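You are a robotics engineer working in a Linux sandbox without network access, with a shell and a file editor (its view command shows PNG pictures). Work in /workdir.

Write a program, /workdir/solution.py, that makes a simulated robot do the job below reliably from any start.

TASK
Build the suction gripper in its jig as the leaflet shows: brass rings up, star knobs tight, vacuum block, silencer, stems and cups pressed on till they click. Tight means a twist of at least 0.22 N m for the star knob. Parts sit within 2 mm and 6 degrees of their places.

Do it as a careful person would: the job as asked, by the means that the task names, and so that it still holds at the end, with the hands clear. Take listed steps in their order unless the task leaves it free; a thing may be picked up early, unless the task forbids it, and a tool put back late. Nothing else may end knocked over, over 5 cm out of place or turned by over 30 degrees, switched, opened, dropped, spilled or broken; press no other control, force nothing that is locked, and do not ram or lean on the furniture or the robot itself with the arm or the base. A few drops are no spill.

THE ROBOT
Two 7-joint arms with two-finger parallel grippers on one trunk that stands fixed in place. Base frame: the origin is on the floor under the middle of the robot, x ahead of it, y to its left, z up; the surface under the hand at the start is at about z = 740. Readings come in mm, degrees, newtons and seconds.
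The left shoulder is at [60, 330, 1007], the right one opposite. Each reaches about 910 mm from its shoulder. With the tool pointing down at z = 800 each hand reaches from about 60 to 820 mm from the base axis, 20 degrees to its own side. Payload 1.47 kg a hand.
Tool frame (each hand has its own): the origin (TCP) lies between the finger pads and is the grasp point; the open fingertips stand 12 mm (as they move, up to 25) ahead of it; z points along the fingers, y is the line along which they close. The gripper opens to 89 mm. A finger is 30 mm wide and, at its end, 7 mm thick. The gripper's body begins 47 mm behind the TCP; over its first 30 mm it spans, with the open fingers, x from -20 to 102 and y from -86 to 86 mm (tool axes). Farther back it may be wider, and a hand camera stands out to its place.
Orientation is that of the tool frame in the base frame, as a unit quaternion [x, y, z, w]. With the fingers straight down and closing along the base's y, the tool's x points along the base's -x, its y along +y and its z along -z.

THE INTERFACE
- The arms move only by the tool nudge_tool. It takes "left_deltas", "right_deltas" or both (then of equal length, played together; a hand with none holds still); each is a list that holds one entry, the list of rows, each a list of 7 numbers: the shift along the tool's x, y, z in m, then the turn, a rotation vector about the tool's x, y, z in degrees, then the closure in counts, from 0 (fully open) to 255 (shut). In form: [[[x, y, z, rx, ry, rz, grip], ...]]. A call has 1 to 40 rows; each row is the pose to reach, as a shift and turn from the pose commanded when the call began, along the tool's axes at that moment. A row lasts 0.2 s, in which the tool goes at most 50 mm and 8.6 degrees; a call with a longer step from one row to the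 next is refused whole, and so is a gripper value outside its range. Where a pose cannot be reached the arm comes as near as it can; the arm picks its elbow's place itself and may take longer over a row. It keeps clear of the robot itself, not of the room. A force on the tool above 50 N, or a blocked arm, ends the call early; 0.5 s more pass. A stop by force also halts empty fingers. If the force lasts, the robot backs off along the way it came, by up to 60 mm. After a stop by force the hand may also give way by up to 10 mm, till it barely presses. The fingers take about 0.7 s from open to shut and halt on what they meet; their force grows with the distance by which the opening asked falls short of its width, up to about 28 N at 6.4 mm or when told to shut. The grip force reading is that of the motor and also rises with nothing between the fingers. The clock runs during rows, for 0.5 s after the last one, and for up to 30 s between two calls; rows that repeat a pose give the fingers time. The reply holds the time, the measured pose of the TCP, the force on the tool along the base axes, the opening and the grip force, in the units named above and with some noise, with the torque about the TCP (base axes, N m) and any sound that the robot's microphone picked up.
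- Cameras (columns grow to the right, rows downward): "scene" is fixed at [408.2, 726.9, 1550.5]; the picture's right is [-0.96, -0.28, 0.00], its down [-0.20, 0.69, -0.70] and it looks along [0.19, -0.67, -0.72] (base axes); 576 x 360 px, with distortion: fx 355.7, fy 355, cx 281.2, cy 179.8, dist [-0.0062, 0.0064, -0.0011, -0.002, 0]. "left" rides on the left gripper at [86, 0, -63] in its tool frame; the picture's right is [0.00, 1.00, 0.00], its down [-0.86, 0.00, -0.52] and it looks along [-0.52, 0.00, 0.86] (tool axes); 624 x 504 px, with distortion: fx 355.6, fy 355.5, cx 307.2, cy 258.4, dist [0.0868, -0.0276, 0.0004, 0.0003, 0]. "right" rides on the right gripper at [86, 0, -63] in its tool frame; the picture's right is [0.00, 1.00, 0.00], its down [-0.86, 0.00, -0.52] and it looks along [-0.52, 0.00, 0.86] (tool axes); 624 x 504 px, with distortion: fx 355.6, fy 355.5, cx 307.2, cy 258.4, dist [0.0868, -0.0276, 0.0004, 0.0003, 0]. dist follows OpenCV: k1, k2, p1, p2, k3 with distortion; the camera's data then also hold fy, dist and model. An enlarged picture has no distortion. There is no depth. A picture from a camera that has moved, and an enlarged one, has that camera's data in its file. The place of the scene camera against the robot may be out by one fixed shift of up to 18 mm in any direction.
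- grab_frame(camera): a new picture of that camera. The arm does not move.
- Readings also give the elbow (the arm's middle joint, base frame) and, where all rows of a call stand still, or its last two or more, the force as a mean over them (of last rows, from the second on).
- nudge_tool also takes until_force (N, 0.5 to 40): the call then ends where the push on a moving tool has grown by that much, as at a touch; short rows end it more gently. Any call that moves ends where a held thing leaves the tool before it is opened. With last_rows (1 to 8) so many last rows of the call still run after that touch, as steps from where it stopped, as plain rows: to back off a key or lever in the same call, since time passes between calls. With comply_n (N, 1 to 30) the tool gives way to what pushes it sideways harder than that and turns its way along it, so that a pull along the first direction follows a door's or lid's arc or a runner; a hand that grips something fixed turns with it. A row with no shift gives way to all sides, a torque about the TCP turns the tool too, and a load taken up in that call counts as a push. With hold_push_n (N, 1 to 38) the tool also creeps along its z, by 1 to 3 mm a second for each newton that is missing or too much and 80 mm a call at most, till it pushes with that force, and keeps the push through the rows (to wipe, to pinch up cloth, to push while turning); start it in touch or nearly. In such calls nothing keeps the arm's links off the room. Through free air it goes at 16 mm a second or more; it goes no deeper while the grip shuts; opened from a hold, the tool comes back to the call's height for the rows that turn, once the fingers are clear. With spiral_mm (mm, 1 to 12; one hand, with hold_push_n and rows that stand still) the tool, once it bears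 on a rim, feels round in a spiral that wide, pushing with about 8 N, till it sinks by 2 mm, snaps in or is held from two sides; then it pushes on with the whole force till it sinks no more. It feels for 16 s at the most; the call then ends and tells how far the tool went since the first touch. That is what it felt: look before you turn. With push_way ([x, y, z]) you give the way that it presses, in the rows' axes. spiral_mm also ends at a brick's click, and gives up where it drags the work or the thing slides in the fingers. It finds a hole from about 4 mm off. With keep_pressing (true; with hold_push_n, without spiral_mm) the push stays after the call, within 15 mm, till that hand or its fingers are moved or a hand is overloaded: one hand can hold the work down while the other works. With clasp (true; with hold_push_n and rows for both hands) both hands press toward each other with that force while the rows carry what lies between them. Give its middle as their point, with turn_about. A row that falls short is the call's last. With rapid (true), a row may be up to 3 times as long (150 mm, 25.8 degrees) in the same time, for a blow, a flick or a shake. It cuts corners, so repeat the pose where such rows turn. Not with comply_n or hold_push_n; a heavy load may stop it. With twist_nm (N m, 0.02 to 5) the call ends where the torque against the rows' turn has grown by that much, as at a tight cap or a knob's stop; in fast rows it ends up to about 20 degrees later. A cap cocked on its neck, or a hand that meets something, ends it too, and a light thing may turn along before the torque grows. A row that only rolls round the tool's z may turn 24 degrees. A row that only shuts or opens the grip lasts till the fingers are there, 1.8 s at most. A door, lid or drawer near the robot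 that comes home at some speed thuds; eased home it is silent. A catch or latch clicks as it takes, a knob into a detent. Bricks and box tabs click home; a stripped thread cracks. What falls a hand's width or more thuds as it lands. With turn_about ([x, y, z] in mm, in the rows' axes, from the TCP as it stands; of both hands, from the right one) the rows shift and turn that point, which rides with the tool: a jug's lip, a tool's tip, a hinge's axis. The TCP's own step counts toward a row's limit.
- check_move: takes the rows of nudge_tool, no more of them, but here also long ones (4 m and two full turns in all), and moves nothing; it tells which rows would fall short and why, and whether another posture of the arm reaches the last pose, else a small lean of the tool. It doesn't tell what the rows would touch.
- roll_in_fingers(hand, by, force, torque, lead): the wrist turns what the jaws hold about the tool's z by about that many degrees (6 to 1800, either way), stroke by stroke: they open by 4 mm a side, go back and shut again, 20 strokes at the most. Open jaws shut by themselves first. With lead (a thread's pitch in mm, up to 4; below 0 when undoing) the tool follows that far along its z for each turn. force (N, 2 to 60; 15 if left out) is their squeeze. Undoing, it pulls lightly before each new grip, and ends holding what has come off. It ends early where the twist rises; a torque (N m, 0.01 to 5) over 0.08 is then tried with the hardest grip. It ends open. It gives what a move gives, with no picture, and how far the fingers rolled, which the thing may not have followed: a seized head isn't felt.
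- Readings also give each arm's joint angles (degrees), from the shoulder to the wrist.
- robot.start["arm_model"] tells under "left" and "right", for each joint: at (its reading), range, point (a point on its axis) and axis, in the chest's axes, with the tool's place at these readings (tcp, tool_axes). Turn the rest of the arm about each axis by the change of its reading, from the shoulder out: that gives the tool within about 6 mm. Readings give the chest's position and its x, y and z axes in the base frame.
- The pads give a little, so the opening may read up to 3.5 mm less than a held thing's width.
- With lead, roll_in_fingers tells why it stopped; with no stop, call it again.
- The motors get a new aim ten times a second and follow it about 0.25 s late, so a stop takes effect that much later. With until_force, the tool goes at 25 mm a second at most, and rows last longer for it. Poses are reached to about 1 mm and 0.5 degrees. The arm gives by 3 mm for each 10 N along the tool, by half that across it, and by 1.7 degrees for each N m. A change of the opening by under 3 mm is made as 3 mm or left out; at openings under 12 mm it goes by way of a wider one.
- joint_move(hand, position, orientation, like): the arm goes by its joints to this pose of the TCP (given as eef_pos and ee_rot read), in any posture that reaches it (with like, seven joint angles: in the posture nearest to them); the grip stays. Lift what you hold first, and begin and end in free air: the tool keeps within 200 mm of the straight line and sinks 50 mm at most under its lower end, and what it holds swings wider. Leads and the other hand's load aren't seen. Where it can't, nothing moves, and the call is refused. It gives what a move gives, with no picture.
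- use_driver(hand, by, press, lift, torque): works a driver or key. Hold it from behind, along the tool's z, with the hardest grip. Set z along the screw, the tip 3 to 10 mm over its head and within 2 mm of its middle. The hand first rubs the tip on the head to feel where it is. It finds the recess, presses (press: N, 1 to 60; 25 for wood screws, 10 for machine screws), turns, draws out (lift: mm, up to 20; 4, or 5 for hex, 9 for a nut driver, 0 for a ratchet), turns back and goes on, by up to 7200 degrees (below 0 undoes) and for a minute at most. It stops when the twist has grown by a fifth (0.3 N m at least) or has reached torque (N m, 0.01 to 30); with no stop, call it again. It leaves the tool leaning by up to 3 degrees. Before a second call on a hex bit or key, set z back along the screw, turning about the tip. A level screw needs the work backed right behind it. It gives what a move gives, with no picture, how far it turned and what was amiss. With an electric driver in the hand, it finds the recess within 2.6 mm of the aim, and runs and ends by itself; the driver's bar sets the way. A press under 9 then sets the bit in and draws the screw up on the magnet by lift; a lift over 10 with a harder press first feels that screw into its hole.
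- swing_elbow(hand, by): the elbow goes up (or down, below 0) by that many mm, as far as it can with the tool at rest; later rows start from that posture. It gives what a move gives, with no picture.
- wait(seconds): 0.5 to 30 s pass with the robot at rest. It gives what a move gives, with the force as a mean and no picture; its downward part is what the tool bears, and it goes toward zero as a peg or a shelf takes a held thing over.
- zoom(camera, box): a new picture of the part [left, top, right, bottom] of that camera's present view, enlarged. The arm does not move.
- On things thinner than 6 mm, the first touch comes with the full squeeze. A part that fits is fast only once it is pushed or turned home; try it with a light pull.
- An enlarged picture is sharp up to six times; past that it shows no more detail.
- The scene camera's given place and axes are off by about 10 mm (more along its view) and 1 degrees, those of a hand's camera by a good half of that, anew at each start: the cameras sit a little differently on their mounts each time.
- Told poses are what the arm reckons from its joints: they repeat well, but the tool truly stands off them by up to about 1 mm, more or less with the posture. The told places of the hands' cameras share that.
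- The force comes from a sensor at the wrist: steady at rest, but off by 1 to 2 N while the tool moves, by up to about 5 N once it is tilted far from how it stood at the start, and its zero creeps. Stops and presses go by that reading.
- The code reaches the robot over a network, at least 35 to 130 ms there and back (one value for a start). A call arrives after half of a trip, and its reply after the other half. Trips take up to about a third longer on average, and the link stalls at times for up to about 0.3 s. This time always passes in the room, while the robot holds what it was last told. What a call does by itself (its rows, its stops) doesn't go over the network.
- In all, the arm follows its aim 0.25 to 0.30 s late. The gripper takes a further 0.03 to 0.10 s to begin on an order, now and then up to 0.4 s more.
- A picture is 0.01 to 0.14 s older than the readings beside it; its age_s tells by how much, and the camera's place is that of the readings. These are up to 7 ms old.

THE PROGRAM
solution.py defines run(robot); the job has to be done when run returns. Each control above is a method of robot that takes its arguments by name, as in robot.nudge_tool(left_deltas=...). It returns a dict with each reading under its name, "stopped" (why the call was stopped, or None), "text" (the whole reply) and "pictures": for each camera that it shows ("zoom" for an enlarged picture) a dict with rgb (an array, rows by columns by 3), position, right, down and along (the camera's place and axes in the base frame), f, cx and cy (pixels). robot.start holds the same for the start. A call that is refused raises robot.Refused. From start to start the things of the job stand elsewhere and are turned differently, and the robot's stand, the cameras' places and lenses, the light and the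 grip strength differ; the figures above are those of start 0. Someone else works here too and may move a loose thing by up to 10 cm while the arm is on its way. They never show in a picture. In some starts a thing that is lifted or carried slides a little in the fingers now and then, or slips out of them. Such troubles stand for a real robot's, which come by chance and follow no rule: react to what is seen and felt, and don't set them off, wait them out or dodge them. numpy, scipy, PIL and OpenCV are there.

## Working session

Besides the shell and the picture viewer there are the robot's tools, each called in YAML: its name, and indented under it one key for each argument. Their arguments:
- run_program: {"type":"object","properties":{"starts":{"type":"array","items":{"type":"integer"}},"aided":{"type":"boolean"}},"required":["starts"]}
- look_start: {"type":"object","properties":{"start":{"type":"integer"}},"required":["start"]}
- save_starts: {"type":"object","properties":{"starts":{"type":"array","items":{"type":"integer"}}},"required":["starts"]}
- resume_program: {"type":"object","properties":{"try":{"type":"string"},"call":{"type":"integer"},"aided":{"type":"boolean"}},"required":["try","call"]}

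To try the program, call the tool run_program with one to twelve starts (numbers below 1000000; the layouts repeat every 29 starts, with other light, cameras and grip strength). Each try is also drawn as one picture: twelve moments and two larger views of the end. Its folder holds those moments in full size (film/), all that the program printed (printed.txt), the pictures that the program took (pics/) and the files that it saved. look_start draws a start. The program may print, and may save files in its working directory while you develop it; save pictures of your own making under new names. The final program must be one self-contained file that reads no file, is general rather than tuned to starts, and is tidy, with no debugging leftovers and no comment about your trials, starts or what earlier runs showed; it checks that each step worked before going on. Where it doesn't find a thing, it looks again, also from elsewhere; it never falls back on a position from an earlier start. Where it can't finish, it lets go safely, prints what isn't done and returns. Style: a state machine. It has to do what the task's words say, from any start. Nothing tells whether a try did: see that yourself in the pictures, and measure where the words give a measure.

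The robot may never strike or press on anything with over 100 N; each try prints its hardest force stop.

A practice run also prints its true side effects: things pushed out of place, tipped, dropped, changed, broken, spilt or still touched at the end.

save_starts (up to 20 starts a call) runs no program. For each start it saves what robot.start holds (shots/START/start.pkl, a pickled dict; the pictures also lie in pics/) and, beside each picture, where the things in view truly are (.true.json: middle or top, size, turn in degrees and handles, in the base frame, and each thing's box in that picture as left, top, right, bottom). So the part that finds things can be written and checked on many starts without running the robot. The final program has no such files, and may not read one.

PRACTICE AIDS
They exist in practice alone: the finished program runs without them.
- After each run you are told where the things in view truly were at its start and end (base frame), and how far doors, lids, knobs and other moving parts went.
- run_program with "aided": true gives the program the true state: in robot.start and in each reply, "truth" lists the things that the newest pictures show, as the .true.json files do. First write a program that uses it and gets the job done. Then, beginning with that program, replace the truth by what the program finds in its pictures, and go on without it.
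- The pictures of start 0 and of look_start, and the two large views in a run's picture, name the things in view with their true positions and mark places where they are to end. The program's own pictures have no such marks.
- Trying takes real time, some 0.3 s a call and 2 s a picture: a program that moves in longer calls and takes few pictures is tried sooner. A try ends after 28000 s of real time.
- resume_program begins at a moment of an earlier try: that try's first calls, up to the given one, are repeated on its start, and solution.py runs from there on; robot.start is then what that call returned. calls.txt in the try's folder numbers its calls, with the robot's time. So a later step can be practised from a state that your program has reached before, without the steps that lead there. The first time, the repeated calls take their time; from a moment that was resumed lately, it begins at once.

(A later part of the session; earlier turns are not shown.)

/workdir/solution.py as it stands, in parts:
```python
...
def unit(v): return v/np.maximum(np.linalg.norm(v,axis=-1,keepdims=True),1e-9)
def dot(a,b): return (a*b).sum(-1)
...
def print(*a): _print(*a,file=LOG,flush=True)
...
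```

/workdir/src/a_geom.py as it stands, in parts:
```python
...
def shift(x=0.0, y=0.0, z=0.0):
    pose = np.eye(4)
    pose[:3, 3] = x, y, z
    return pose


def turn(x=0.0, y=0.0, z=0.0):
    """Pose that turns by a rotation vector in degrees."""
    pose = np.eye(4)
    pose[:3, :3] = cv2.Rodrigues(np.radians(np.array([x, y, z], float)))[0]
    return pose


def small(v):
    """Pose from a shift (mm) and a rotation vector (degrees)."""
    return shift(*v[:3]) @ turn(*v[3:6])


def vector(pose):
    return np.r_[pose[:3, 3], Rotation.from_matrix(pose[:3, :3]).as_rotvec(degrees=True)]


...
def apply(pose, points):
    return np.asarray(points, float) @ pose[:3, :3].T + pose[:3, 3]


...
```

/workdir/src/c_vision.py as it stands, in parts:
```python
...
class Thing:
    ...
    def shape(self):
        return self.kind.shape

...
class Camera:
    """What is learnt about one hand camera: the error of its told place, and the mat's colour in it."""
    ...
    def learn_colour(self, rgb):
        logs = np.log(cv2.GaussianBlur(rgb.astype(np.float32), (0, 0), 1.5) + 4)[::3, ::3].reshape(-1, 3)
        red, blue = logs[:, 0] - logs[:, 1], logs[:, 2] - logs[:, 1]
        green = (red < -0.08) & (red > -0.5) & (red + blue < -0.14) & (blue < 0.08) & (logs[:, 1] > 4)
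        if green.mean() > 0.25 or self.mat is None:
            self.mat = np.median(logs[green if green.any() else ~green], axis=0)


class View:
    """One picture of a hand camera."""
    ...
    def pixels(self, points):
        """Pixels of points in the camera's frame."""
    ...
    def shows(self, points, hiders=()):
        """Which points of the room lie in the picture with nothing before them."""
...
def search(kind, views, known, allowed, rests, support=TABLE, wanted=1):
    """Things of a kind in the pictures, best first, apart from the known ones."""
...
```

```bash
cd /workdir && cat > src/d_arm.py <<'E'


# ------------------------------------------------------------------ arms

SHOULDER = {'left': np.array([60.0, 330.0, 1007.0]), 'right': np.array([60.0, -330.0, 1007.0])}
SPIN = {'left': -1, 'right': 1}
LINKS = np.array([(0, 0, 0), (0, 0, 0), (0, 0, 0), (52.5, 0, 293), (-77.5, 0, 342.5), (0, 0, 0), (-76, 0, 97)])
FLANGE = shift(z=149.8) @ turn(z=180)
JOINT_LOW = np.array([-175, -116, -175, -3, -175, -95, -175])
JOINT_HIGH = np.array([175, 118, 175, 181, 175, 178, 175])
FULL_OPENING = 88.9


def solve_arm(side, poses, swivel=0.0):
    """Joint angles for tool poses, with the elbow swung outward by `swivel`, and the room left to the limits."""
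    poses = np.asarray(poses).reshape(-1, 4, 4)
    shoulder, spin, z = SHOULDER[side], SPIN[side], poses[:, :3, 2]
    upper, lower = np.linalg.norm(LINKS[3]), np.linalg.norm(LINKS[4])
    base = poses[:, :3, 3] - (LINKS[6, 2] + FLANGE[2, 3]) * z
    wrist = base - 38 * unit(base - shoulder)
    for _ in range(14):
        reach, line, before = np.linalg.norm(wrist - shoulder, axis=1), unit(wrist - shoulder), wrist
        span = np.clip(reach, 60, upper + lower - 0.01)
        above = unit(UP - line * line[:, 2:])
        bend = above * np.cos(np.radians(swivel)) - spin * np.cross(above, line) * np.sin(np.radians(swivel))
        along = (upper ** 2 - lower ** 2 + span ** 2) / (2 * span)
        elbow = shoulder + line * along[:, None] + bend * np.sqrt(np.maximum(upper ** 2 - along ** 2, 0))[:, None]
        axis4, way = np.cross(bend, line), unit(wrist - elbow)
        axis5 = (way * LINKS[4, 2] - np.cross(axis4, way) * LINKS[4, 0]) / lower
        axis6 = unit(np.cross(axis5, z))
        offset = np.cross(axis6, z)
        wrist = base - LINKS[6, 0] * offset
    way = unit(elbow - shoulder)
    axis3 = (way * LINKS[3, 2] - np.cross(axis4, way) * LINKS[3, 0]) / upper
    lean = np.where(dot(axis3, line * [1, 1, 0]) > 0, 1, -1)
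    azimuth = np.arctan2(lean * axis3[:, 1], lean * axis3[:, 0])
    axis2 = np.c_[-np.sin(azimuth), np.cos(azimuth), 0 * azimuth]

    def angle(a, b, axis):
        return np.degrees(np.arctan2(dot(np.cross(a, b), axis), dot(a, b)))

    joints = np.c_[spin * np.degrees(azimuth), angle(UP, axis3, axis2), spin * angle(axis2, axis4, axis3),
                   (angle(axis3, axis5, axis4) + 90) % 360 - 90, spin * angle(axis4, axis6, axis5),
                   angle(axis5, z, axis6), spin * angle(offset, -poses[:, :3, 0], z)]
    room = np.minimum(joints - JOINT_LOW, JOINT_HIGH - joints).min(1)
    room = np.minimum.reduce([room, (648 - reach) / 1.5, (reach - 205) / 2, joints[:, 5] - 5])
    return joints, np.where(np.linalg.norm(wrist - before, axis=1) < 0.5, room, -1)


def arm_frames(side, joints):
    """The tool's pose, the elbow and the wrist at these joint angles."""
    pose, origins = shift(*SHOULDER[side]), []
    for i, (link, angle) in enumerate(zip(LINKS, joints)):
        pose = pose @ shift(*link) @ (turn(y=angle) if i % 2 else turn(z=SPIN[side] * angle))
        origins.append(pose[:3, 3])
    return pose @ FLANGE, origins[3], origins[5]


def pointing(position, way, camera_side):
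    """The tool pose with the fingers along `way` and the camera toward `camera_side`."""
    z = unit(way)
    y = unit(np.cross(z, camera_side))
    pose = shift(*position)
    pose[:3, :3] = np.array([np.cross(y, z), y, z]).T
    return pose


def raised(pose, height):
    return shift(z=height) @ pose


class Setback(Exception):
    """A step did not go as planned."""


class Dropped(Setback):
    """The held part is no longer between the fingers."""


class Hand:
    """One arm: its readings, the pose that it was last told to reach, and its camera."""

    def __init__(self, robot, side):
        self.robot, self.side = robot, side
        self.camera = Camera()
        self.bias = np.zeros(3)
        self.closure = 0.0
        self.held = None
        self.aim = None
        self.read(robot.start)
        self.first_view = self.view_of(robot.start['pictures'][side])

    def read(self, reply, expected=None):
        """Take in a reply; `expected` is where the call should have brought the tool."""
        side = self.side
        self.pose = shift(*(np.array(reply[side + '_eef_pos']) + self.bias))
        self.pose[:3, :3] = Rotation.from_quat(reply[side + '_ee_rot']).as_matrix()
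        self.joints = np.array(reply[side + '_joint angles'])
        self.force = np.array(reply[side + '_force'])
        self.opening = reply[side + '_opening']
        self.stopped = reply['stopped'] or ''
        self.text = reply['text']
        miss = None if expected is None or self.stopped else vector(inv(expected) @ self.pose)
        if miss is None or np.linalg.norm(miss) > 2.5:
            self.aim = self.pose.copy()
        else:
            self.aim = expected @ small(0.25 * miss)

    def heard(self, *sounds):
        lines = [line for line in self.text.splitlines() if line.startswith('heard')]
        return any(sound in line for line in lines for sound in sounds)

    def check_hold(self):
        if self.held and (self.opening < self.held.least_opening or 'left the tool' in self.stopped):
            raise Dropped('a part slipped out of the fingers')

    def follow(self, poses, **options):
        """Run the tool through poses that lie one row apart; says whether it got to the end."""
        for start in range(0, len(poses), 40):
            chunk, back = poses[start:start + 40], inv(self.aim)
            rows = [[*(vector(back @ pose) * [1e-3, 1e-3, 1e-3, 1, 1, 1]).tolist(), self.closure] for pose in chunk]
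            self.read(self.robot.nudge_tool(**{self.side + '_deltas': [rows]}, **options), chunk[-1])
            self.check_hold()
            if self.stopped:
                return False
        return True

    def glide(self, goal, speed=150.0, **options):
        """Move in a straight line, at so many mm a second."""
        way = vector(inv(self.aim) @ goal)
        count = int(max(1, np.ceil(np.linalg.norm(way[:3]) / (0.2 * speed)), np.ceil(np.linalg.norm(way[3:]) / 8)))
        return self.follow([self.aim @ small(way * min(i / count, 1)) for i in range(1, count + 2)], **options)

    def jump(self, goal, joints):
        """Move by the joints, into the given posture."""
        try:
            reply = self.robot.joint_move(hand=self.side, position=(goal[:3, 3] - self.bias).tolist(), like=joints.tolist(),
                                          orientation=Rotation.from_matrix(goal[:3, :3]).as_quat().tolist())
        except self.robot.Refused:
            return False
        self.read(reply, goal)
        self.check_hold()
        return not self.stopped

    def aim_fingers(self, opening):
        """Set the opening that the next rows ask for."""
        self.closure = float(np.clip(255 * (1 - opening / FULL_OPENING), 0, 255))

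    def move_fingers(self, opening):
        self.aim_fingers(opening)
        self.follow([self.aim] * 2)

    def view_of(self, picture):
        view = View(picture, self.camera, self.opening)
        change = view.tool[:3, 3] - self.pose[:3, 3]
        if np.linalg.norm(change) < 4:
            self.bias += change
            self.pose, self.aim = shift(*change) @ self.pose, shift(*change) @ self.aim
        if 'dist' in picture:
            self.camera.learn_colour(view.rgb)
        return view

    def look(self):
        return self.view_of(self.robot.grab_frame(camera=self.side)['pictures'][self.side])

    def zoom(self, view, point, size):
        """An enlarged picture, `size` mm high, of a point that the view shows."""
        local = apply(inv(view.pose), point)
        frame = np.array(view.rgb.shape[1::-1])
        half = np.clip(size / 2 * view.focal[0] / local[2], frame[1] / 12, frame[1] / 2 - 1) * frame / frame[1]
        middle = np.clip(view.pixels(local), half, frame - half)
        box = [int(edge) for edge in (*(middle - half), *(middle + half))]
        return self.view_of(self.robot.zoom(camera=self.side, box=box)['pictures']['zoom'])
E
cat > tmp/hook.py <<'E'


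# ---- development hooks (not part of the final program)
import pickle as _pk, time as _tm
np.set_printoptions(suppress=True,precision=1,linewidth=220)
_LOG=open('log.txt','w'); _N=[0]; _T0=_tm.time()
def log(*a): __builtins__['print'](*a,file=_LOG,flush=True) if isinstance(__builtins__,dict) else __builtins__.print(*a,file=_LOG,flush=True)
_vo=Hand.view_of
def _view_of(self,p):
    b=self.bias.copy(); v=_vo(self,p); v.number=_N[0]
    ok,enc=cv2.imencode('.webp',p['rgb'],[cv2.IMWRITE_WEBP_QUALITY,101])
    _pk.dump(dict(pic={k:x for k,x in p.items() if k!='rgb'},enc=enc,side=self.side,opening=self.opening,pose=self.pose,bias=self.bias.copy(),corr=self.camera.correction,mat=self.camera.mat,joints=self.joints),open(f'v{_N[0]:03d}.pkl','wb'))
    log('   view',_N[0],self.side,'zoom' if 'dist' not in p else '','bias',self.bias); _N[0]+=1
    return v
Hand.view_of=_view_of
_rd=Hand.read
def _read(self,r,expected=None):
    _rd(self,r,expected)
    import sys
    fr=sys._getframe(1); names=[]
    while fr and len(names)<4:
        names.append(fr.f_code.co_name); fr=fr.f_back
    extra=[l for l in r['text'].split('\n') if not l.startswith(('time_s','left','right','chest','truth','stops so far'))]
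    extra=' '.join(extra).replace("; the commanded pose now lies on the row's line, as far along as the tool got",'').replace('the force on the tool changed by as much as was asked','TOUCH')
    e='' if expected is None else f'err {(self.pose-expected)[:3,3]}'
    log(r['time_s'],self.side[0],'<'.join(n for n in names if n not in('follow','glide')),self.pose[:3,3],e,'F',self.force,'op',self.opening,'J',self.joints.round().astype(int),extra)
Hand.read=_read
E
cat > tmp/e6.py <<'E'
def go(h,T):
    q,room=solve_arm(h.side,T); ok=h.jump(T,q[0])
    if not ok or room[0]<3: log('FAILED',room,T[:3,3])
def overhead(x,y):
    cam=shift(x,y,TABLE+410); cam[:3,:3]=np.array([[0,-1,0],[-1,0,0],[0,0,-1.]]).T
    return cam@inv(MOUNT)
def run(robot):
    H={s:Hand(robot,s) for s in ('left','right')}
    anyw=lambda P:(P[:,0]>200)&(P[:,0]<1000)&(abs(P[:,1])<700)
    jig=max((t for h in H.values() for t in search(JIG,[h.first_view],[],anyw,[UPRIGHT])),key=lambda t:t.quality)
    J=jig.pose[:3,3]
    go(H['left'],overhead(380,450))
    for side,ys in (('right',(0,-215,-430)),('left',(20,230,440))):
        h=H[side]; out=unit((J-SHOULDER[side])*[1,1,0]); way=unit(0.27*out-UP)
        T=pointing(J-245*way,way,out)
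        for roll in (-135,-45,45,135):
            go(h,T@turn(z=roll)); h.look()
        for y in ys:
            go(h,overhead(J[0]+10,J[1]+y)); h.look()
        if side=='right': go(h,overhead(380,-450))
E
cat src/[a-d]_*.py tmp/hook.py tmp/e6.py > solution.py; python3 - <<'E'
exec(open('/workdir/tmp/dev.py').read())
T=pointing([500,100,900],[.2,.1,-1],[1,1,0])
for s in ('left','right'):
    for sw in (0,20):
        q,r=solve_arm(s,T,sw); print(q,r,vector(inv(T)@arm_frames(s,q[0])[0]))
E
```

```text
[[ 31.21   5.31   0.   124.4  -15.27  44.52  87.01]] [39.52] [ 0. -0.  0. -0. -0. -0.]
[[-39.86  19.59  75.55 122.48 -38.83  52.59 103.45]] [47.59] [ 0.  0.  0. -0.  0.  0.]
[[ 45.44  23.21   0.   101.27  -5.86  43.72   3.84]] [38.72] [ 0.  0.  0. -0. -0.  0.]
[[  9.97  29.78  41.98  99.83 -31.94  49.01  20.07]] [44.01] [ 0.  0.  0. -0. -0. -0.]
```

run_program:
  starts: [0,1,2,3,4,5,6,7,8,9]

```text
start 0: the program ran to its end; ended at 52 s after 30 calls; force stops 0; side effects: none; picture: runs/015_start0/film.png
truly, at the start (base frame, mm): main beam middle [543.0, 333.0, 769.0], turned 84.0 degrees; cross arm middle [714.0, 187.0, 746.0], turned -131.0 degrees; cross arm middle [847.0, 394.0, 746.0], turned 155.0 degrees; cup stem middle [740.0, -317.0, 749.0], turned -76.0 degrees; suction cup middle [783.0, -76.0, 751.0], turned -116.0 degrees; cup stem middle [473.0, -315.0, 749.0], turned 98.0 degrees; suction cup middle [727.0, -400.0, 751.0], turned -54.0 degrees; star knob middle [460.0, 64.0, 751.0], turned -134.0 degrees; cup stem middle [770.0, -160.0, 749.0], turned -64.0 degrees; suction cup middle [529.0, -65.0, 751.0], turned -42.0 degrees; cup stem middle [449.0, -69.0, 749.0], turned 150.0 degrees; suction cup middle [478.0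, -179.0, 751.0], turned 17.0 degrees; star knob middle [708.0, -40.0, 751.0], turned -77.0 degrees; vacuum block middle [631.0, -492.0, 752.0], turned 147.0 degrees; silencer middle [832.0, -247.0, 748.0], turned -33.0 degrees
truly, at the end (base frame, mm): main beam middle [543.0, 333.0, 769.0], turned 84.0 degrees; cross arm middle [714.0, 187.0, 746.0], turned -131.0 degrees; cross arm middle [847.0, 394.0, 746.0], turned 155.0 degrees; cup stem middle [740.0, -317.0, 749.0], turned -76.0 degrees; suction cup middle [783.0, -76.0, 751.0], turned -116.0 degrees; cup stem middle [473.0, -315.0, 749.0], turned 98.0 degrees; suction cup middle [727.0, -400.0, 751.0], turned -54.0 degrees; star knob middle [460.0, 64.0, 751.0], turned -134.0 degrees; cup stem middle [770.0, -160.0, 749.0], turned -64.0 degrees; suction cup middle [478.0, -179.0, 751.0], turned 17.0 degrees; star knob middle [708.0, -40.0, 751.0], turned -77.0 degrees; vacuum block middle [631.0, -492.0, 752.0], turned 147.0 degrees; silencer middle [832.0, -247.0, 748.0], turned -33.0 degrees

start 1: the program ran to its end; ended at 51 s after 30 calls; force stops 0; side effects: none; picture: runs/015_start1/film.png
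truly, at the start (base frame, mm): main beam middle [360.0, 133.0, 769.0], turned -140.0 degrees; cross arm middle [453.0, 296.0, 746.0], turned -94.0 degrees; cross arm middle [578.0, 354.0, 746.0], turned 8.0 degrees; cup stem middle [579.0, -356.0, 749.0], turned -91.0 degrees; suction cup middle [551.0, 118.0, 751.0], turned 114.0 degrees; cup stem middle [278.0, 2.0, 749.0], turned -171.0 degrees; suction cup middle [600.0, -113.0, 751.0], turned 63.0 degrees; star knob middle [537.0, 489.0, 751.0], turned 61.0 degrees; cup stem middle [660.0, -146.0, 749.0], turned -177.0 degrees; suction cup middle [421.0, -183.0, 751.0], turned 35.0 degrees; cup stem middle [437.0, -277.0, 749.0], turned 173.0 degrees; suction cup middle [285.0, -223.0, 751.0], turned 90.0 degrees; star knob middle [315.0, 274.0, 751.0], turned 104.0 degrees; vacuum block middle [360.0, -155.0, 752.0], turned -85.0 degrees; silencer middle [584.0, -12.0, 748.0], turned -139.0 degrees; gripper leaflet middle [748.0, 146.0, 873.0], turned -92.0 degrees
truly, at the end (base frame, mm): main beam middle [360.0, 133.0, 769.0], turned -140.0 degrees; cross arm middle [453.0, 296.0, 746.0], turned -94.0 degrees; cross arm middle [578.0, 354.0, 746.0], turned 8.0 degrees; cup stem middle [579.0, -356.0, 749.0], turned -91.0 degrees; suction cup middle [600.0, -113.0, 751.0], turned 63.0 degrees; star knob middle [537.0, 489.0, 751.0], turned 61.0 degrees; cup stem middle [660.0, -146.0, 749.0], turned -177.0 degrees; suction cup middle [421.0, -183.0, 751.0], turned 35.0 degrees; cup stem middle [437.0, -277.0, 749.0], turned 173.0 degrees; suction cup middle [285.0, -223.0, 751.0], turned 90.0 degrees; star knob middle [315.0, 274.0, 751.0], turned 104.0 degrees; vacuum block middle [360.0, -155.0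, 752.0], turned -85.0 degrees

start 2: the program ran to its end; ended at 51 s after 30 calls; force stops 0; side effects: none; picture: runs/015_start2/film.png
truly, at the start (base frame, mm): main beam middle [287.0, 124.0, 769.0], turned -102.0 degrees; cross arm middle [583.0, 82.0, 746.0], turned 175.0 degrees; cross arm middle [441.0, 339.0, 746.0], turned 5.0 degrees; cup stem middle [420.0, -364.0, 749.0], turned -159.0 degrees; suction cup middle [597.0, -176.0, 751.0], turned -100.0 degrees; cup stem middle [352.0, -256.0, 749.0], turned 147.0 degrees; suction cup middle [345.0, -348.0, 751.0], turned -62.0 degrees; star knob middle [577.0, 435.0, 751.0], turned 1.0 degrees; cup stem middle [273.0, -248.0, 749.0], turned -117.0 degrees; suction cup middle [593.0, -364.0, 751.0], turned 151.0 degrees; cup stem middle [493.0, -201.0, 749.0], turned 143.0 degrees; suction cup middle [307.0, -141.0, 751.0], turned 146.0 degrees; star knob middle [372.0, 361.0, 751.0], turned -175.0 degrees; vacuum block middle [325.0, -66.0, 752.0], turned 20.0 degrees; silencer middle [414.0, -430.0, 748.0], turned -117.0 degrees
truly, at the end (base frame, mm): main beam middle [287.0, 124.0, 769.0], turned -102.0 degrees; cross arm middle [583.0, 82.0, 746.0], turned 175.0 degrees; cross arm middle [441.0, 339.0, 746.0], turned 5.0 degrees; cup stem middle [420.0, -364.0, 749.0], turned -159.0 degrees; suction cup middle [597.0, -176.0, 751.0], turned -100.0 degrees; cup stem middle [352.0, -256.0, 749.0], turned 147.0 degrees; suction cup middle [345.0, -348.0, 751.0], turned -62.0 degrees; star knob middle [577.0, 435.0, 751.0], turned 1.0 degrees; cup stem middle [273.0, -248.0, 749.0], turned -117.0 degrees; suction cup middle [593.0, -364.0, 751.0], turned 151.0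 degrees; cup stem middle [493.0, -201.0, 749.0], turned 143.0 degrees; suction cup middle [307.0, -141.0, 751.0], turned 146.0 degrees; star knob middle [372.0, 361.0, 751.0], turned -175.0 degrees; vacuum block middle [325.0, -66.0, 752.0], turned 20.0 degrees; silencer middle [414.0, -430.0, 748.0], turned -117.0 degrees

start 3: the program ran to its end; ended at 56 s after 30 calls; force stops 0; side effects: none; picture: runs/015_start3/film.png
truly, at the start (base frame, mm): main beam middle [438.0, -61.0, 769.0], turned -106.0 degrees; cross arm middle [530.0, -34.0, 746.0], turned 171.0 degrees; cross arm middle [724.0, 300.0, 746.0], turned -145.0 degrees; cup stem middle [584.0, -354.0, 749.0], turned -98.0 degrees; suction cup middle [497.0, -431.0, 751.0], turned 79.0 degrees; cup stem middle [765.0, -100.0, 749.0], turned -18.0 degrees; suction cup middle [536.0, -257.0, 751.0], turned -121.0 degrees; star knob middle [764.0, 22.0, 751.0], turned -32.0 degrees; cup stem middle [462.0, -256.0, 749.0], turned -143.0 degrees; suction cup middle [435.0, -329.0, 751.0], turned -72.0 degrees; cup stem middle [506.0, -333.0, 749.0], turned -117.0 degrees; suction cup middle [751.0, -194.0, 751.0], turned 146.0 degrees; star knob middle [520.0, 337.0, 751.0], turned -105.0 degrees; vacuum block middle [611.0, -544.0, 752.0], turned 92.0 degrees; silencer middle [705.0, -385.0, 748.0], turned 34.0 degrees
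truly, at the end (base frame, mm): main beam middle [438.0, -61.0, 769.0], turned -106.0 degrees; cross arm middle [530.0, -34.0, 746.0], turned 171.0 degrees; cross arm middle [724.0, 300.0, 746.0], turned -145.0 degrees; cup stem middle [584.0, -354.0, 749.0], turned -98.0 degrees; suction cup middle [497.0, -431.0, 751.0], turned 79.0 degrees; cup stem middle [765.0, -100.0, 749.0], turned -18.0 degrees; suction cup middle [536.0, -257.0, 751.0], turned -121.0 degrees; star knob middle [764.0, 22.0, 751.0], turned -32.0 degrees; cup stem middle [462.0, -256.0, 749.0], turned -143.0 degrees; suction cup middle [435.0, -329.0, 751.0], turned -72.0 degrees; cup stem middle [506.0, -333.0, 749.0], turned -117.0 degrees; suction cup middle [751.0, -194.0, 751.0], turned 146.0 degrees; star knob middle [520.0, 337.0, 751.0], turned -105.0 degrees; vacuum block middle [611.0, -544.0, 752.0], turned 92.0 degrees; silencer middle [705.0, -385.0, 748.0], turned 34.0 degrees

start 4: the program ran to its end; ended at 55 s after 30 calls; force stops 0; side effects: none; picture: runs/015_start4/film.png
truly, at the start (base frame, mm): main beam middle [329.0, 245.0, 769.0], turned -78.0 degrees; cross arm middle [464.0, 98.0, 746.0], turned -90.0 degrees; cross arm middle [609.0, 226.0, 746.0], turned 49.0 degrees; cup stem middle [557.0, -395.0, 749.0], turned 120.0 degrees; suction cup middle [300.0, 8.0, 751.0], turned 122.0 degrees; cup stem middle [309.0, -215.0, 749.0], turned -85.0 degrees; suction cup middle [337.0, -111.0, 751.0], turned 130.0 degrees; star knob middle [488.0, 234.0, 751.0], turned 120.0 degrees; cup stem middle [372.0, -439.0, 749.0], turned -150.0 degrees; suction cup middle [312.0, -490.0, 751.0], turned -146.0 degrees; cup stem middle [314.0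, -316.0, 749.0], turned -110.0 degrees; suction cup middle [576.0, -505.0, 751.0], turned 25.0 degrees; star knob middle [567.0, -87.0, 751.0], turned -2.0 degrees; vacuum block middle [403.0, -290.0, 752.0], turned -85.0 degrees; silencer middle [473.0, -458.0, 748.0], turned -54.0 degrees
truly, at the end (base frame, mm): main beam middle [329.0, 245.0, 769.0], turned -78.0 degrees; cross arm middle [464.0, 98.0, 746.0], turned -90.0 degrees; cross arm middle [609.0, 226.0, 746.0], turned 49.0 degrees; cup stem middle [557.0, -395.0, 749.0], turned 120.0 degrees; suction cup middle [300.0, 8.0, 751.0], turned 122.0 degrees; cup stem middle [309.0, -215.0, 749.0], turned -85.0 degrees; suction cup middle [337.0, -111.0, 751.0], turned 130.0 degrees; star knob middle [488.0, 234.0, 751.0], turned 120.0 degrees; cup stem middle [372.0, -439.0, 749.0], turned -150.0 degrees; suction cup middle [312.0, -490.0, 751.0], turned -146.0 degrees; cup stem middle [314.0, -316.0, 749.0], turned -110.0 degrees; suction cup middle [576.0, -505.0, 751.0], turned 25.0 degrees; vacuum block middle [403.0, -290.0, 752.0], turned -85.0 degrees; silencer middle [473.0, -458.0, 748.0], turned -54.0 degrees

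start 5: the program ran to its end; ended at 51 s after 30 calls; force stops 0; side effects: none; picture: runs/015_start5/film.png
truly, at the start (base frame, mm): main beam middle [367.0, 403.0, 769.0], turned -80.0 degrees; cross arm middle [695.0, 229.0, 746.0], turned 154.0 degrees; cross arm middle [497.0, 366.0, 746.0], turned 124.0 degrees; cup stem middle [452.0, -372.0, 749.0], turned -125.0 degrees; suction cup middle [537.0, -282.0, 751.0], turned -103.0 degrees; cup stem middle [545.0, -199.0, 749.0], turned -69.0 degrees; suction cup middle [705.0, -173.0, 751.0], turned 48.0 degrees; star knob middle [391.0, 186.0, 751.0], turned -136.0 degrees; cup stem middle [679.0, -46.0, 749.0], turned -73.0 degrees; suction cup middle [712.0, 48.0, 751.0], turned -64.0 degrees; cup stem middle [393.0, -5.0, 749.0], turned -153.0 degrees; suction cup middle [428.0, -91.0, 751.0], turned 28.0 degrees; star knob middle [464.0, 525.0, 751.0], turned -172.0 degrees; vacuum block middle [685.0, -275.0, 752.0], turned -17.0 degrees; silencer middle [516.0, -349.0, 748.0], turned -30.0 degrees
truly, at the end (base frame, mm): main beam middle [367.0, 403.0, 769.0], turned -80.0 degrees; cross arm middle [695.0, 229.0, 746.0], turned 154.0 degrees; cross arm middle [497.0, 366.0, 746.0], turned 124.0 degrees; cup stem middle [452.0, -372.0, 749.0], turned -125.0 degrees; suction cup middle [537.0, -282.0, 751.0], turned -103.0 degrees; cup stem middle [545.0, -199.0, 749.0], turned -69.0 degrees; suction cup middle [705.0, -173.0, 751.0], turned 48.0 degrees; star knob middle [391.0, 186.0, 751.0], turned -136.0 degrees; cup stem middle [679.0, -46.0, 749.0], turned -73.0 degrees; suction cup middle [712.0, 48.0, 751.0], turned -64.0 degrees; cup stem middle [393.0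, -5.0, 749.0], turned -153.0 degrees; suction cup middle [428.0, -91.0, 751.0], turned 28.0 degrees; star knob middle [464.0, 525.0, 751.0], turned -172.0 degrees; vacuum block middle [685.0, -275.0, 752.0], turned -17.0 degrees; silencer middle [516.0, -349.0, 748.0], turned -30.0 degrees

start 6: the program ran to its end; ended at 50 s after 30 calls; force stops 0; side effects: none; picture: runs/015_start6/film.png
truly, at the start (base frame, mm): main beam middle [373.0, 161.0, 769.0], turned 91.0 degrees; cross arm middle [537.0, 413.0, 746.0], turned -62.0 degrees; cross arm middle [551.0, 269.0, 746.0], turned -129.0 degrees; cup stem middle [492.0, -141.0, 749.0], turned 137.0 degrees; suction cup middle [452.0, 22.0, 751.0], turned -174.0 degrees; cup stem middle [659.0, 44.0, 749.0], turned 104.0 degrees; suction cup middle [477.0, -267.0, 751.0], turned 45.0 degrees; star knob middle [470.0, 111.0, 751.0], turned 152.0 degrees; cup stem middle [669.0, -152.0, 749.0], turned -162.0 degrees; suction cup middle [463.0, -45.0, 751.0], turned 14.0 degrees; cup stem middle [399.0, -296.0, 749.0], turned -129.0 degrees; suction cup middle [683.0, -395.0, 751.0], turned -73.0 degrees; star knob middle [663.0, 157.0, 751.0], turned 121.0 degrees; vacuum block middle [679.0, -488.0, 752.0], turned 27.0 degrees; silencer middle [668.0, -74.0, 748.0], turned 30.0 degrees; gripper leaflet middle [816.0, -137.0, 873.0], turned -90.0 degrees
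truly, at the end (base frame, mm): main beam middle [373.0, 161.0, 769.0], turned 91.0 degrees; cross arm middle [537.0, 413.0, 746.0], turned -62.0 degrees; cross arm middle [551.0, 269.0, 746.0], turned -129.0 degrees; cup stem middle [492.0, -141.0, 749.0], turned 137.0 degrees; suction cup middle [452.0, 22.0, 751.0], turned -174.0 degrees; cup stem middle [659.0, 44.0, 749.0], turned 104.0 degrees; suction cup middle [477.0, -267.0, 751.0], turned 45.0 degrees; star knob middle [470.0, 111.0, 751.0], turned 152.0 degrees; cup stem middle [669.0, -152.0, 749.0], turned -162.0 degrees; cup stem middle [399.0, -296.0, 749.0], turned -129.0 degrees; star knob middle [663.0, 157.0, 751.0], turned 121.0 degrees; vacuum block middle [679.0, -488.0, 752.0], turned 27.0 degrees

start 7: the program ran to its end; ended at 53 s after 30 calls; force stops 0; side effects: none; picture: runs/015_start7/film.png
truly, at the start (base frame, mm): main beam middle [477.0, 467.0, 769.0], turned 39.0 degrees; cross arm middle [407.0, 80.0, 746.0], turned 163.0 degrees; cross arm middle [762.0, 310.0, 746.0], turned -5.0 degrees; cup stem middle [422.0, -165.0, 749.0], turned -163.0 degrees; suction cup middle [494.0, -181.0, 751.0], turned -88.0 degrees; cup stem middle [563.0, -426.0, 749.0], turned -59.0 degrees; suction cup middle [702.0, -235.0, 751.0], turned -88.0 degrees; star knob middle [680.0, 136.0, 751.0], turned 158.0 degrees; cup stem middle [654.0, -49.0, 749.0], turned -29.0 degrees; suction cup middle [729.0, -90.0, 751.0], turned -14.0 degrees; cup stem middle [364.0, -242.0, 749.0], turned 180.0 degrees; suction cup middle [370.0, -135.0, 751.0], turned 21.0 degrees; star knob middle [506.0, 191.0, 751.0], turned 26.0 degrees; vacuum block middle [434.0,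 -61.0, 752.0], turned 64.0 degrees; silencer middle [559.0, -297.0, 748.0], turned -46.0 degrees
truly, at the end (base frame, mm): main beam middle [477.0, 467.0, 769.0], turned 39.0 degrees; cross arm middle [407.0, 80.0, 746.0], turned 163.0 degrees; cross arm middle [762.0, 310.0, 746.0], turned -5.0 degrees; cup stem middle [422.0, -165.0, 749.0], turned -163.0 degrees; suction cup middle [494.0, -181.0, 751.0], turned -88.0 degrees; cup stem middle [563.0, -426.0, 749.0], turned -59.0 degrees; suction cup middle [702.0, -235.0, 751.0], turned -88.0 degrees; star knob middle [680.0, 136.0, 751.0], turned 158.0 degrees; cup stem middle [654.0, -49.0, 749.0], turned -29.0 degrees; suction cup middle [729.0, -90.0, 751.0], turned -14.0 degrees; cup stem middle [364.0, -242.0, 749.0], turned 180.0 degrees; suction cup middle [370.0, -135.0, 751.0], turned 21.0 degrees; star knob middle [506.0, 191.0, 751.0], turned 26.0 degrees; vacuum block middle [434.0, -61.0, 752.0], turned 64.0 degrees; silencer middle [559.0, -297.0, 748.0], turned -46.0 degrees

start 8: the program ran to its end; ended at 52 s after 30 calls; force stops 0; side effects: none; picture: runs/015_start8/film.png
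truly, at the start (base frame, mm): main beam middle [391.0, 352.0, 769.0], turned -81.0 degrees; cross arm middle [397.0, -41.0, 746.0], turned 123.0 degrees; cross arm middle [719.0, 45.0, 746.0], turned 11.0 degrees; cup stem middle [736.0, -109.0, 749.0], turned -102.0 degrees; suction cup middle [708.0, -239.0, 751.0], turned -42.0 degrees; cup stem middle [495.0, -251.0, 749.0], turned 164.0 degrees; suction cup middle [373.0, -165.0, 751.0], turned -35.0 degrees; star knob middle [439.0, 112.0, 751.0], turned 36.0 degrees; cup stem middle [476.0, -363.0, 749.0], turned -84.0 degrees; suction cup middle [469.0, -464.0, 751.0], turned 144.0 degrees; cup stem middle [541.0, -257.0, 749.0], turned 167.0 degrees; suction cup middle [474.0, -191.0, 751.0], turned 65.0 degrees; star knob middle [739.0, 424.0, 751.0], turned 53.0 degrees; vacuum block middle [567.0, -453.0, 752.0], turned -121.0 degrees; silencer middle [652.0, -178.0, 748.0], turned -115.0 degrees
truly, at the end (base frame, mm): main beam middle [391.0, 352.0, 769.0], turned -81.0 degrees; cross arm middle [719.0, 45.0, 746.0], turned 11.0 degrees; cup stem middle [736.0, -109.0, 749.0], turned -102.0 degrees; suction cup middle [708.0, -239.0, 751.0], turned -42.0 degrees; cup stem middle [495.0, -251.0, 749.0], turned 164.0 degrees; suction cup middle [373.0, -165.0, 751.0], turned -35.0 degrees; star knob middle [439.0, 112.0, 751.0], turned 36.0 degrees; cup stem middle [476.0, -363.0, 749.0], turned -84.0 degrees; suction cup middle [469.0, -464.0, 751.0], turned 144.0 degrees; cup stem middle [541.0, -257.0, 749.0], turned 167.0 degrees; suction cup middle [474.0, -191.0, 751.0], turned 65.0 degrees; star knob middle [739.0, 424.0, 751.0], turned 53.0 degrees; vacuum block middle [567.0, -453.0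, 752.0], turned -121.0 degrees; silencer middle [652.0, -178.0, 748.0], turned -115.0 degrees

start 9: the program ran to its end; ended at 52 s after 30 calls; force stops 0; side effects: none; picture: runs/015_start9/film.png
truly, at the start (base frame, mm): main beam middle [367.0, 202.0, 769.0], turned -79.0 degrees; cross arm middle [662.0, 49.0, 746.0], turned 163.0 degrees; cross arm middle [473.0, 331.0, 746.0], turned -176.0 degrees; cup stem middle [329.0, -311.0, 749.0], turned 58.0 degrees; suction cup middle [336.0, -102.0, 751.0], turned -78.0 degrees; cup stem middle [592.0, 56.0, 749.0], turned -172.0 degrees; suction cup middle [410.0, -133.0, 751.0], turned 5.0 degrees; star knob middle [683.0, 331.0, 751.0], turned 17.0 degrees; cup stem middle [369.0, -380.0, 749.0], turned -141.0 degrees; suction cup middle [409.0, -65.0, 751.0], turned 55.0 degrees; cup stem middle [530.0, -394.0, 749.0], turned -89.0 degrees; suction cup middle [711.0, -322.0, 751.0], turned -106.0 degrees; star knob middle [598.0, 286.0, 751.0], turned -23.0 degrees; vacuum block middle [392.0, -213.0, 752.0], turned 87.0 degrees; silencer middle [539.0, -243.0, 748.0], turned 140.0 degrees
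truly, at the end (base frame, mm): main beam middle [367.0, 202.0, 769.0], turned -79.0 degrees; cross arm middle [662.0, 49.0, 746.0], turned 163.0 degrees; cross arm middle [473.0, 331.0, 746.0], turned -176.0 degrees; cup stem middle [329.0, -311.0, 749.0], turned 58.0 degrees; suction cup middle [336.0, -102.0, 751.0], turned -78.0 degrees; cup stem middle [592.0, 56.0, 749.0], turned -172.0 degrees; suction cup middle [410.0, -133.0, 751.0], turned 5.0 degrees; star knob middle [683.0, 331.0, 751.0], turned 17.0 degrees; cup stem middle [369.0, -380.0, 749.0], turned -141.0 degrees; suction cup middle [409.0, -65.0, 751.0], turned 55.0 degrees; cup stem middle [530.0, -394.0, 749.0], turned -89.0 degrees; star knob middle [598.0, 286.0, 751.0], turned -23.0 degrees; vacuum block middle [392.0, -213.0, 752.0], turned 87.0 degrees; silencer middle [539.0, -243.0, 748.0], turned 140.0 degrees
```

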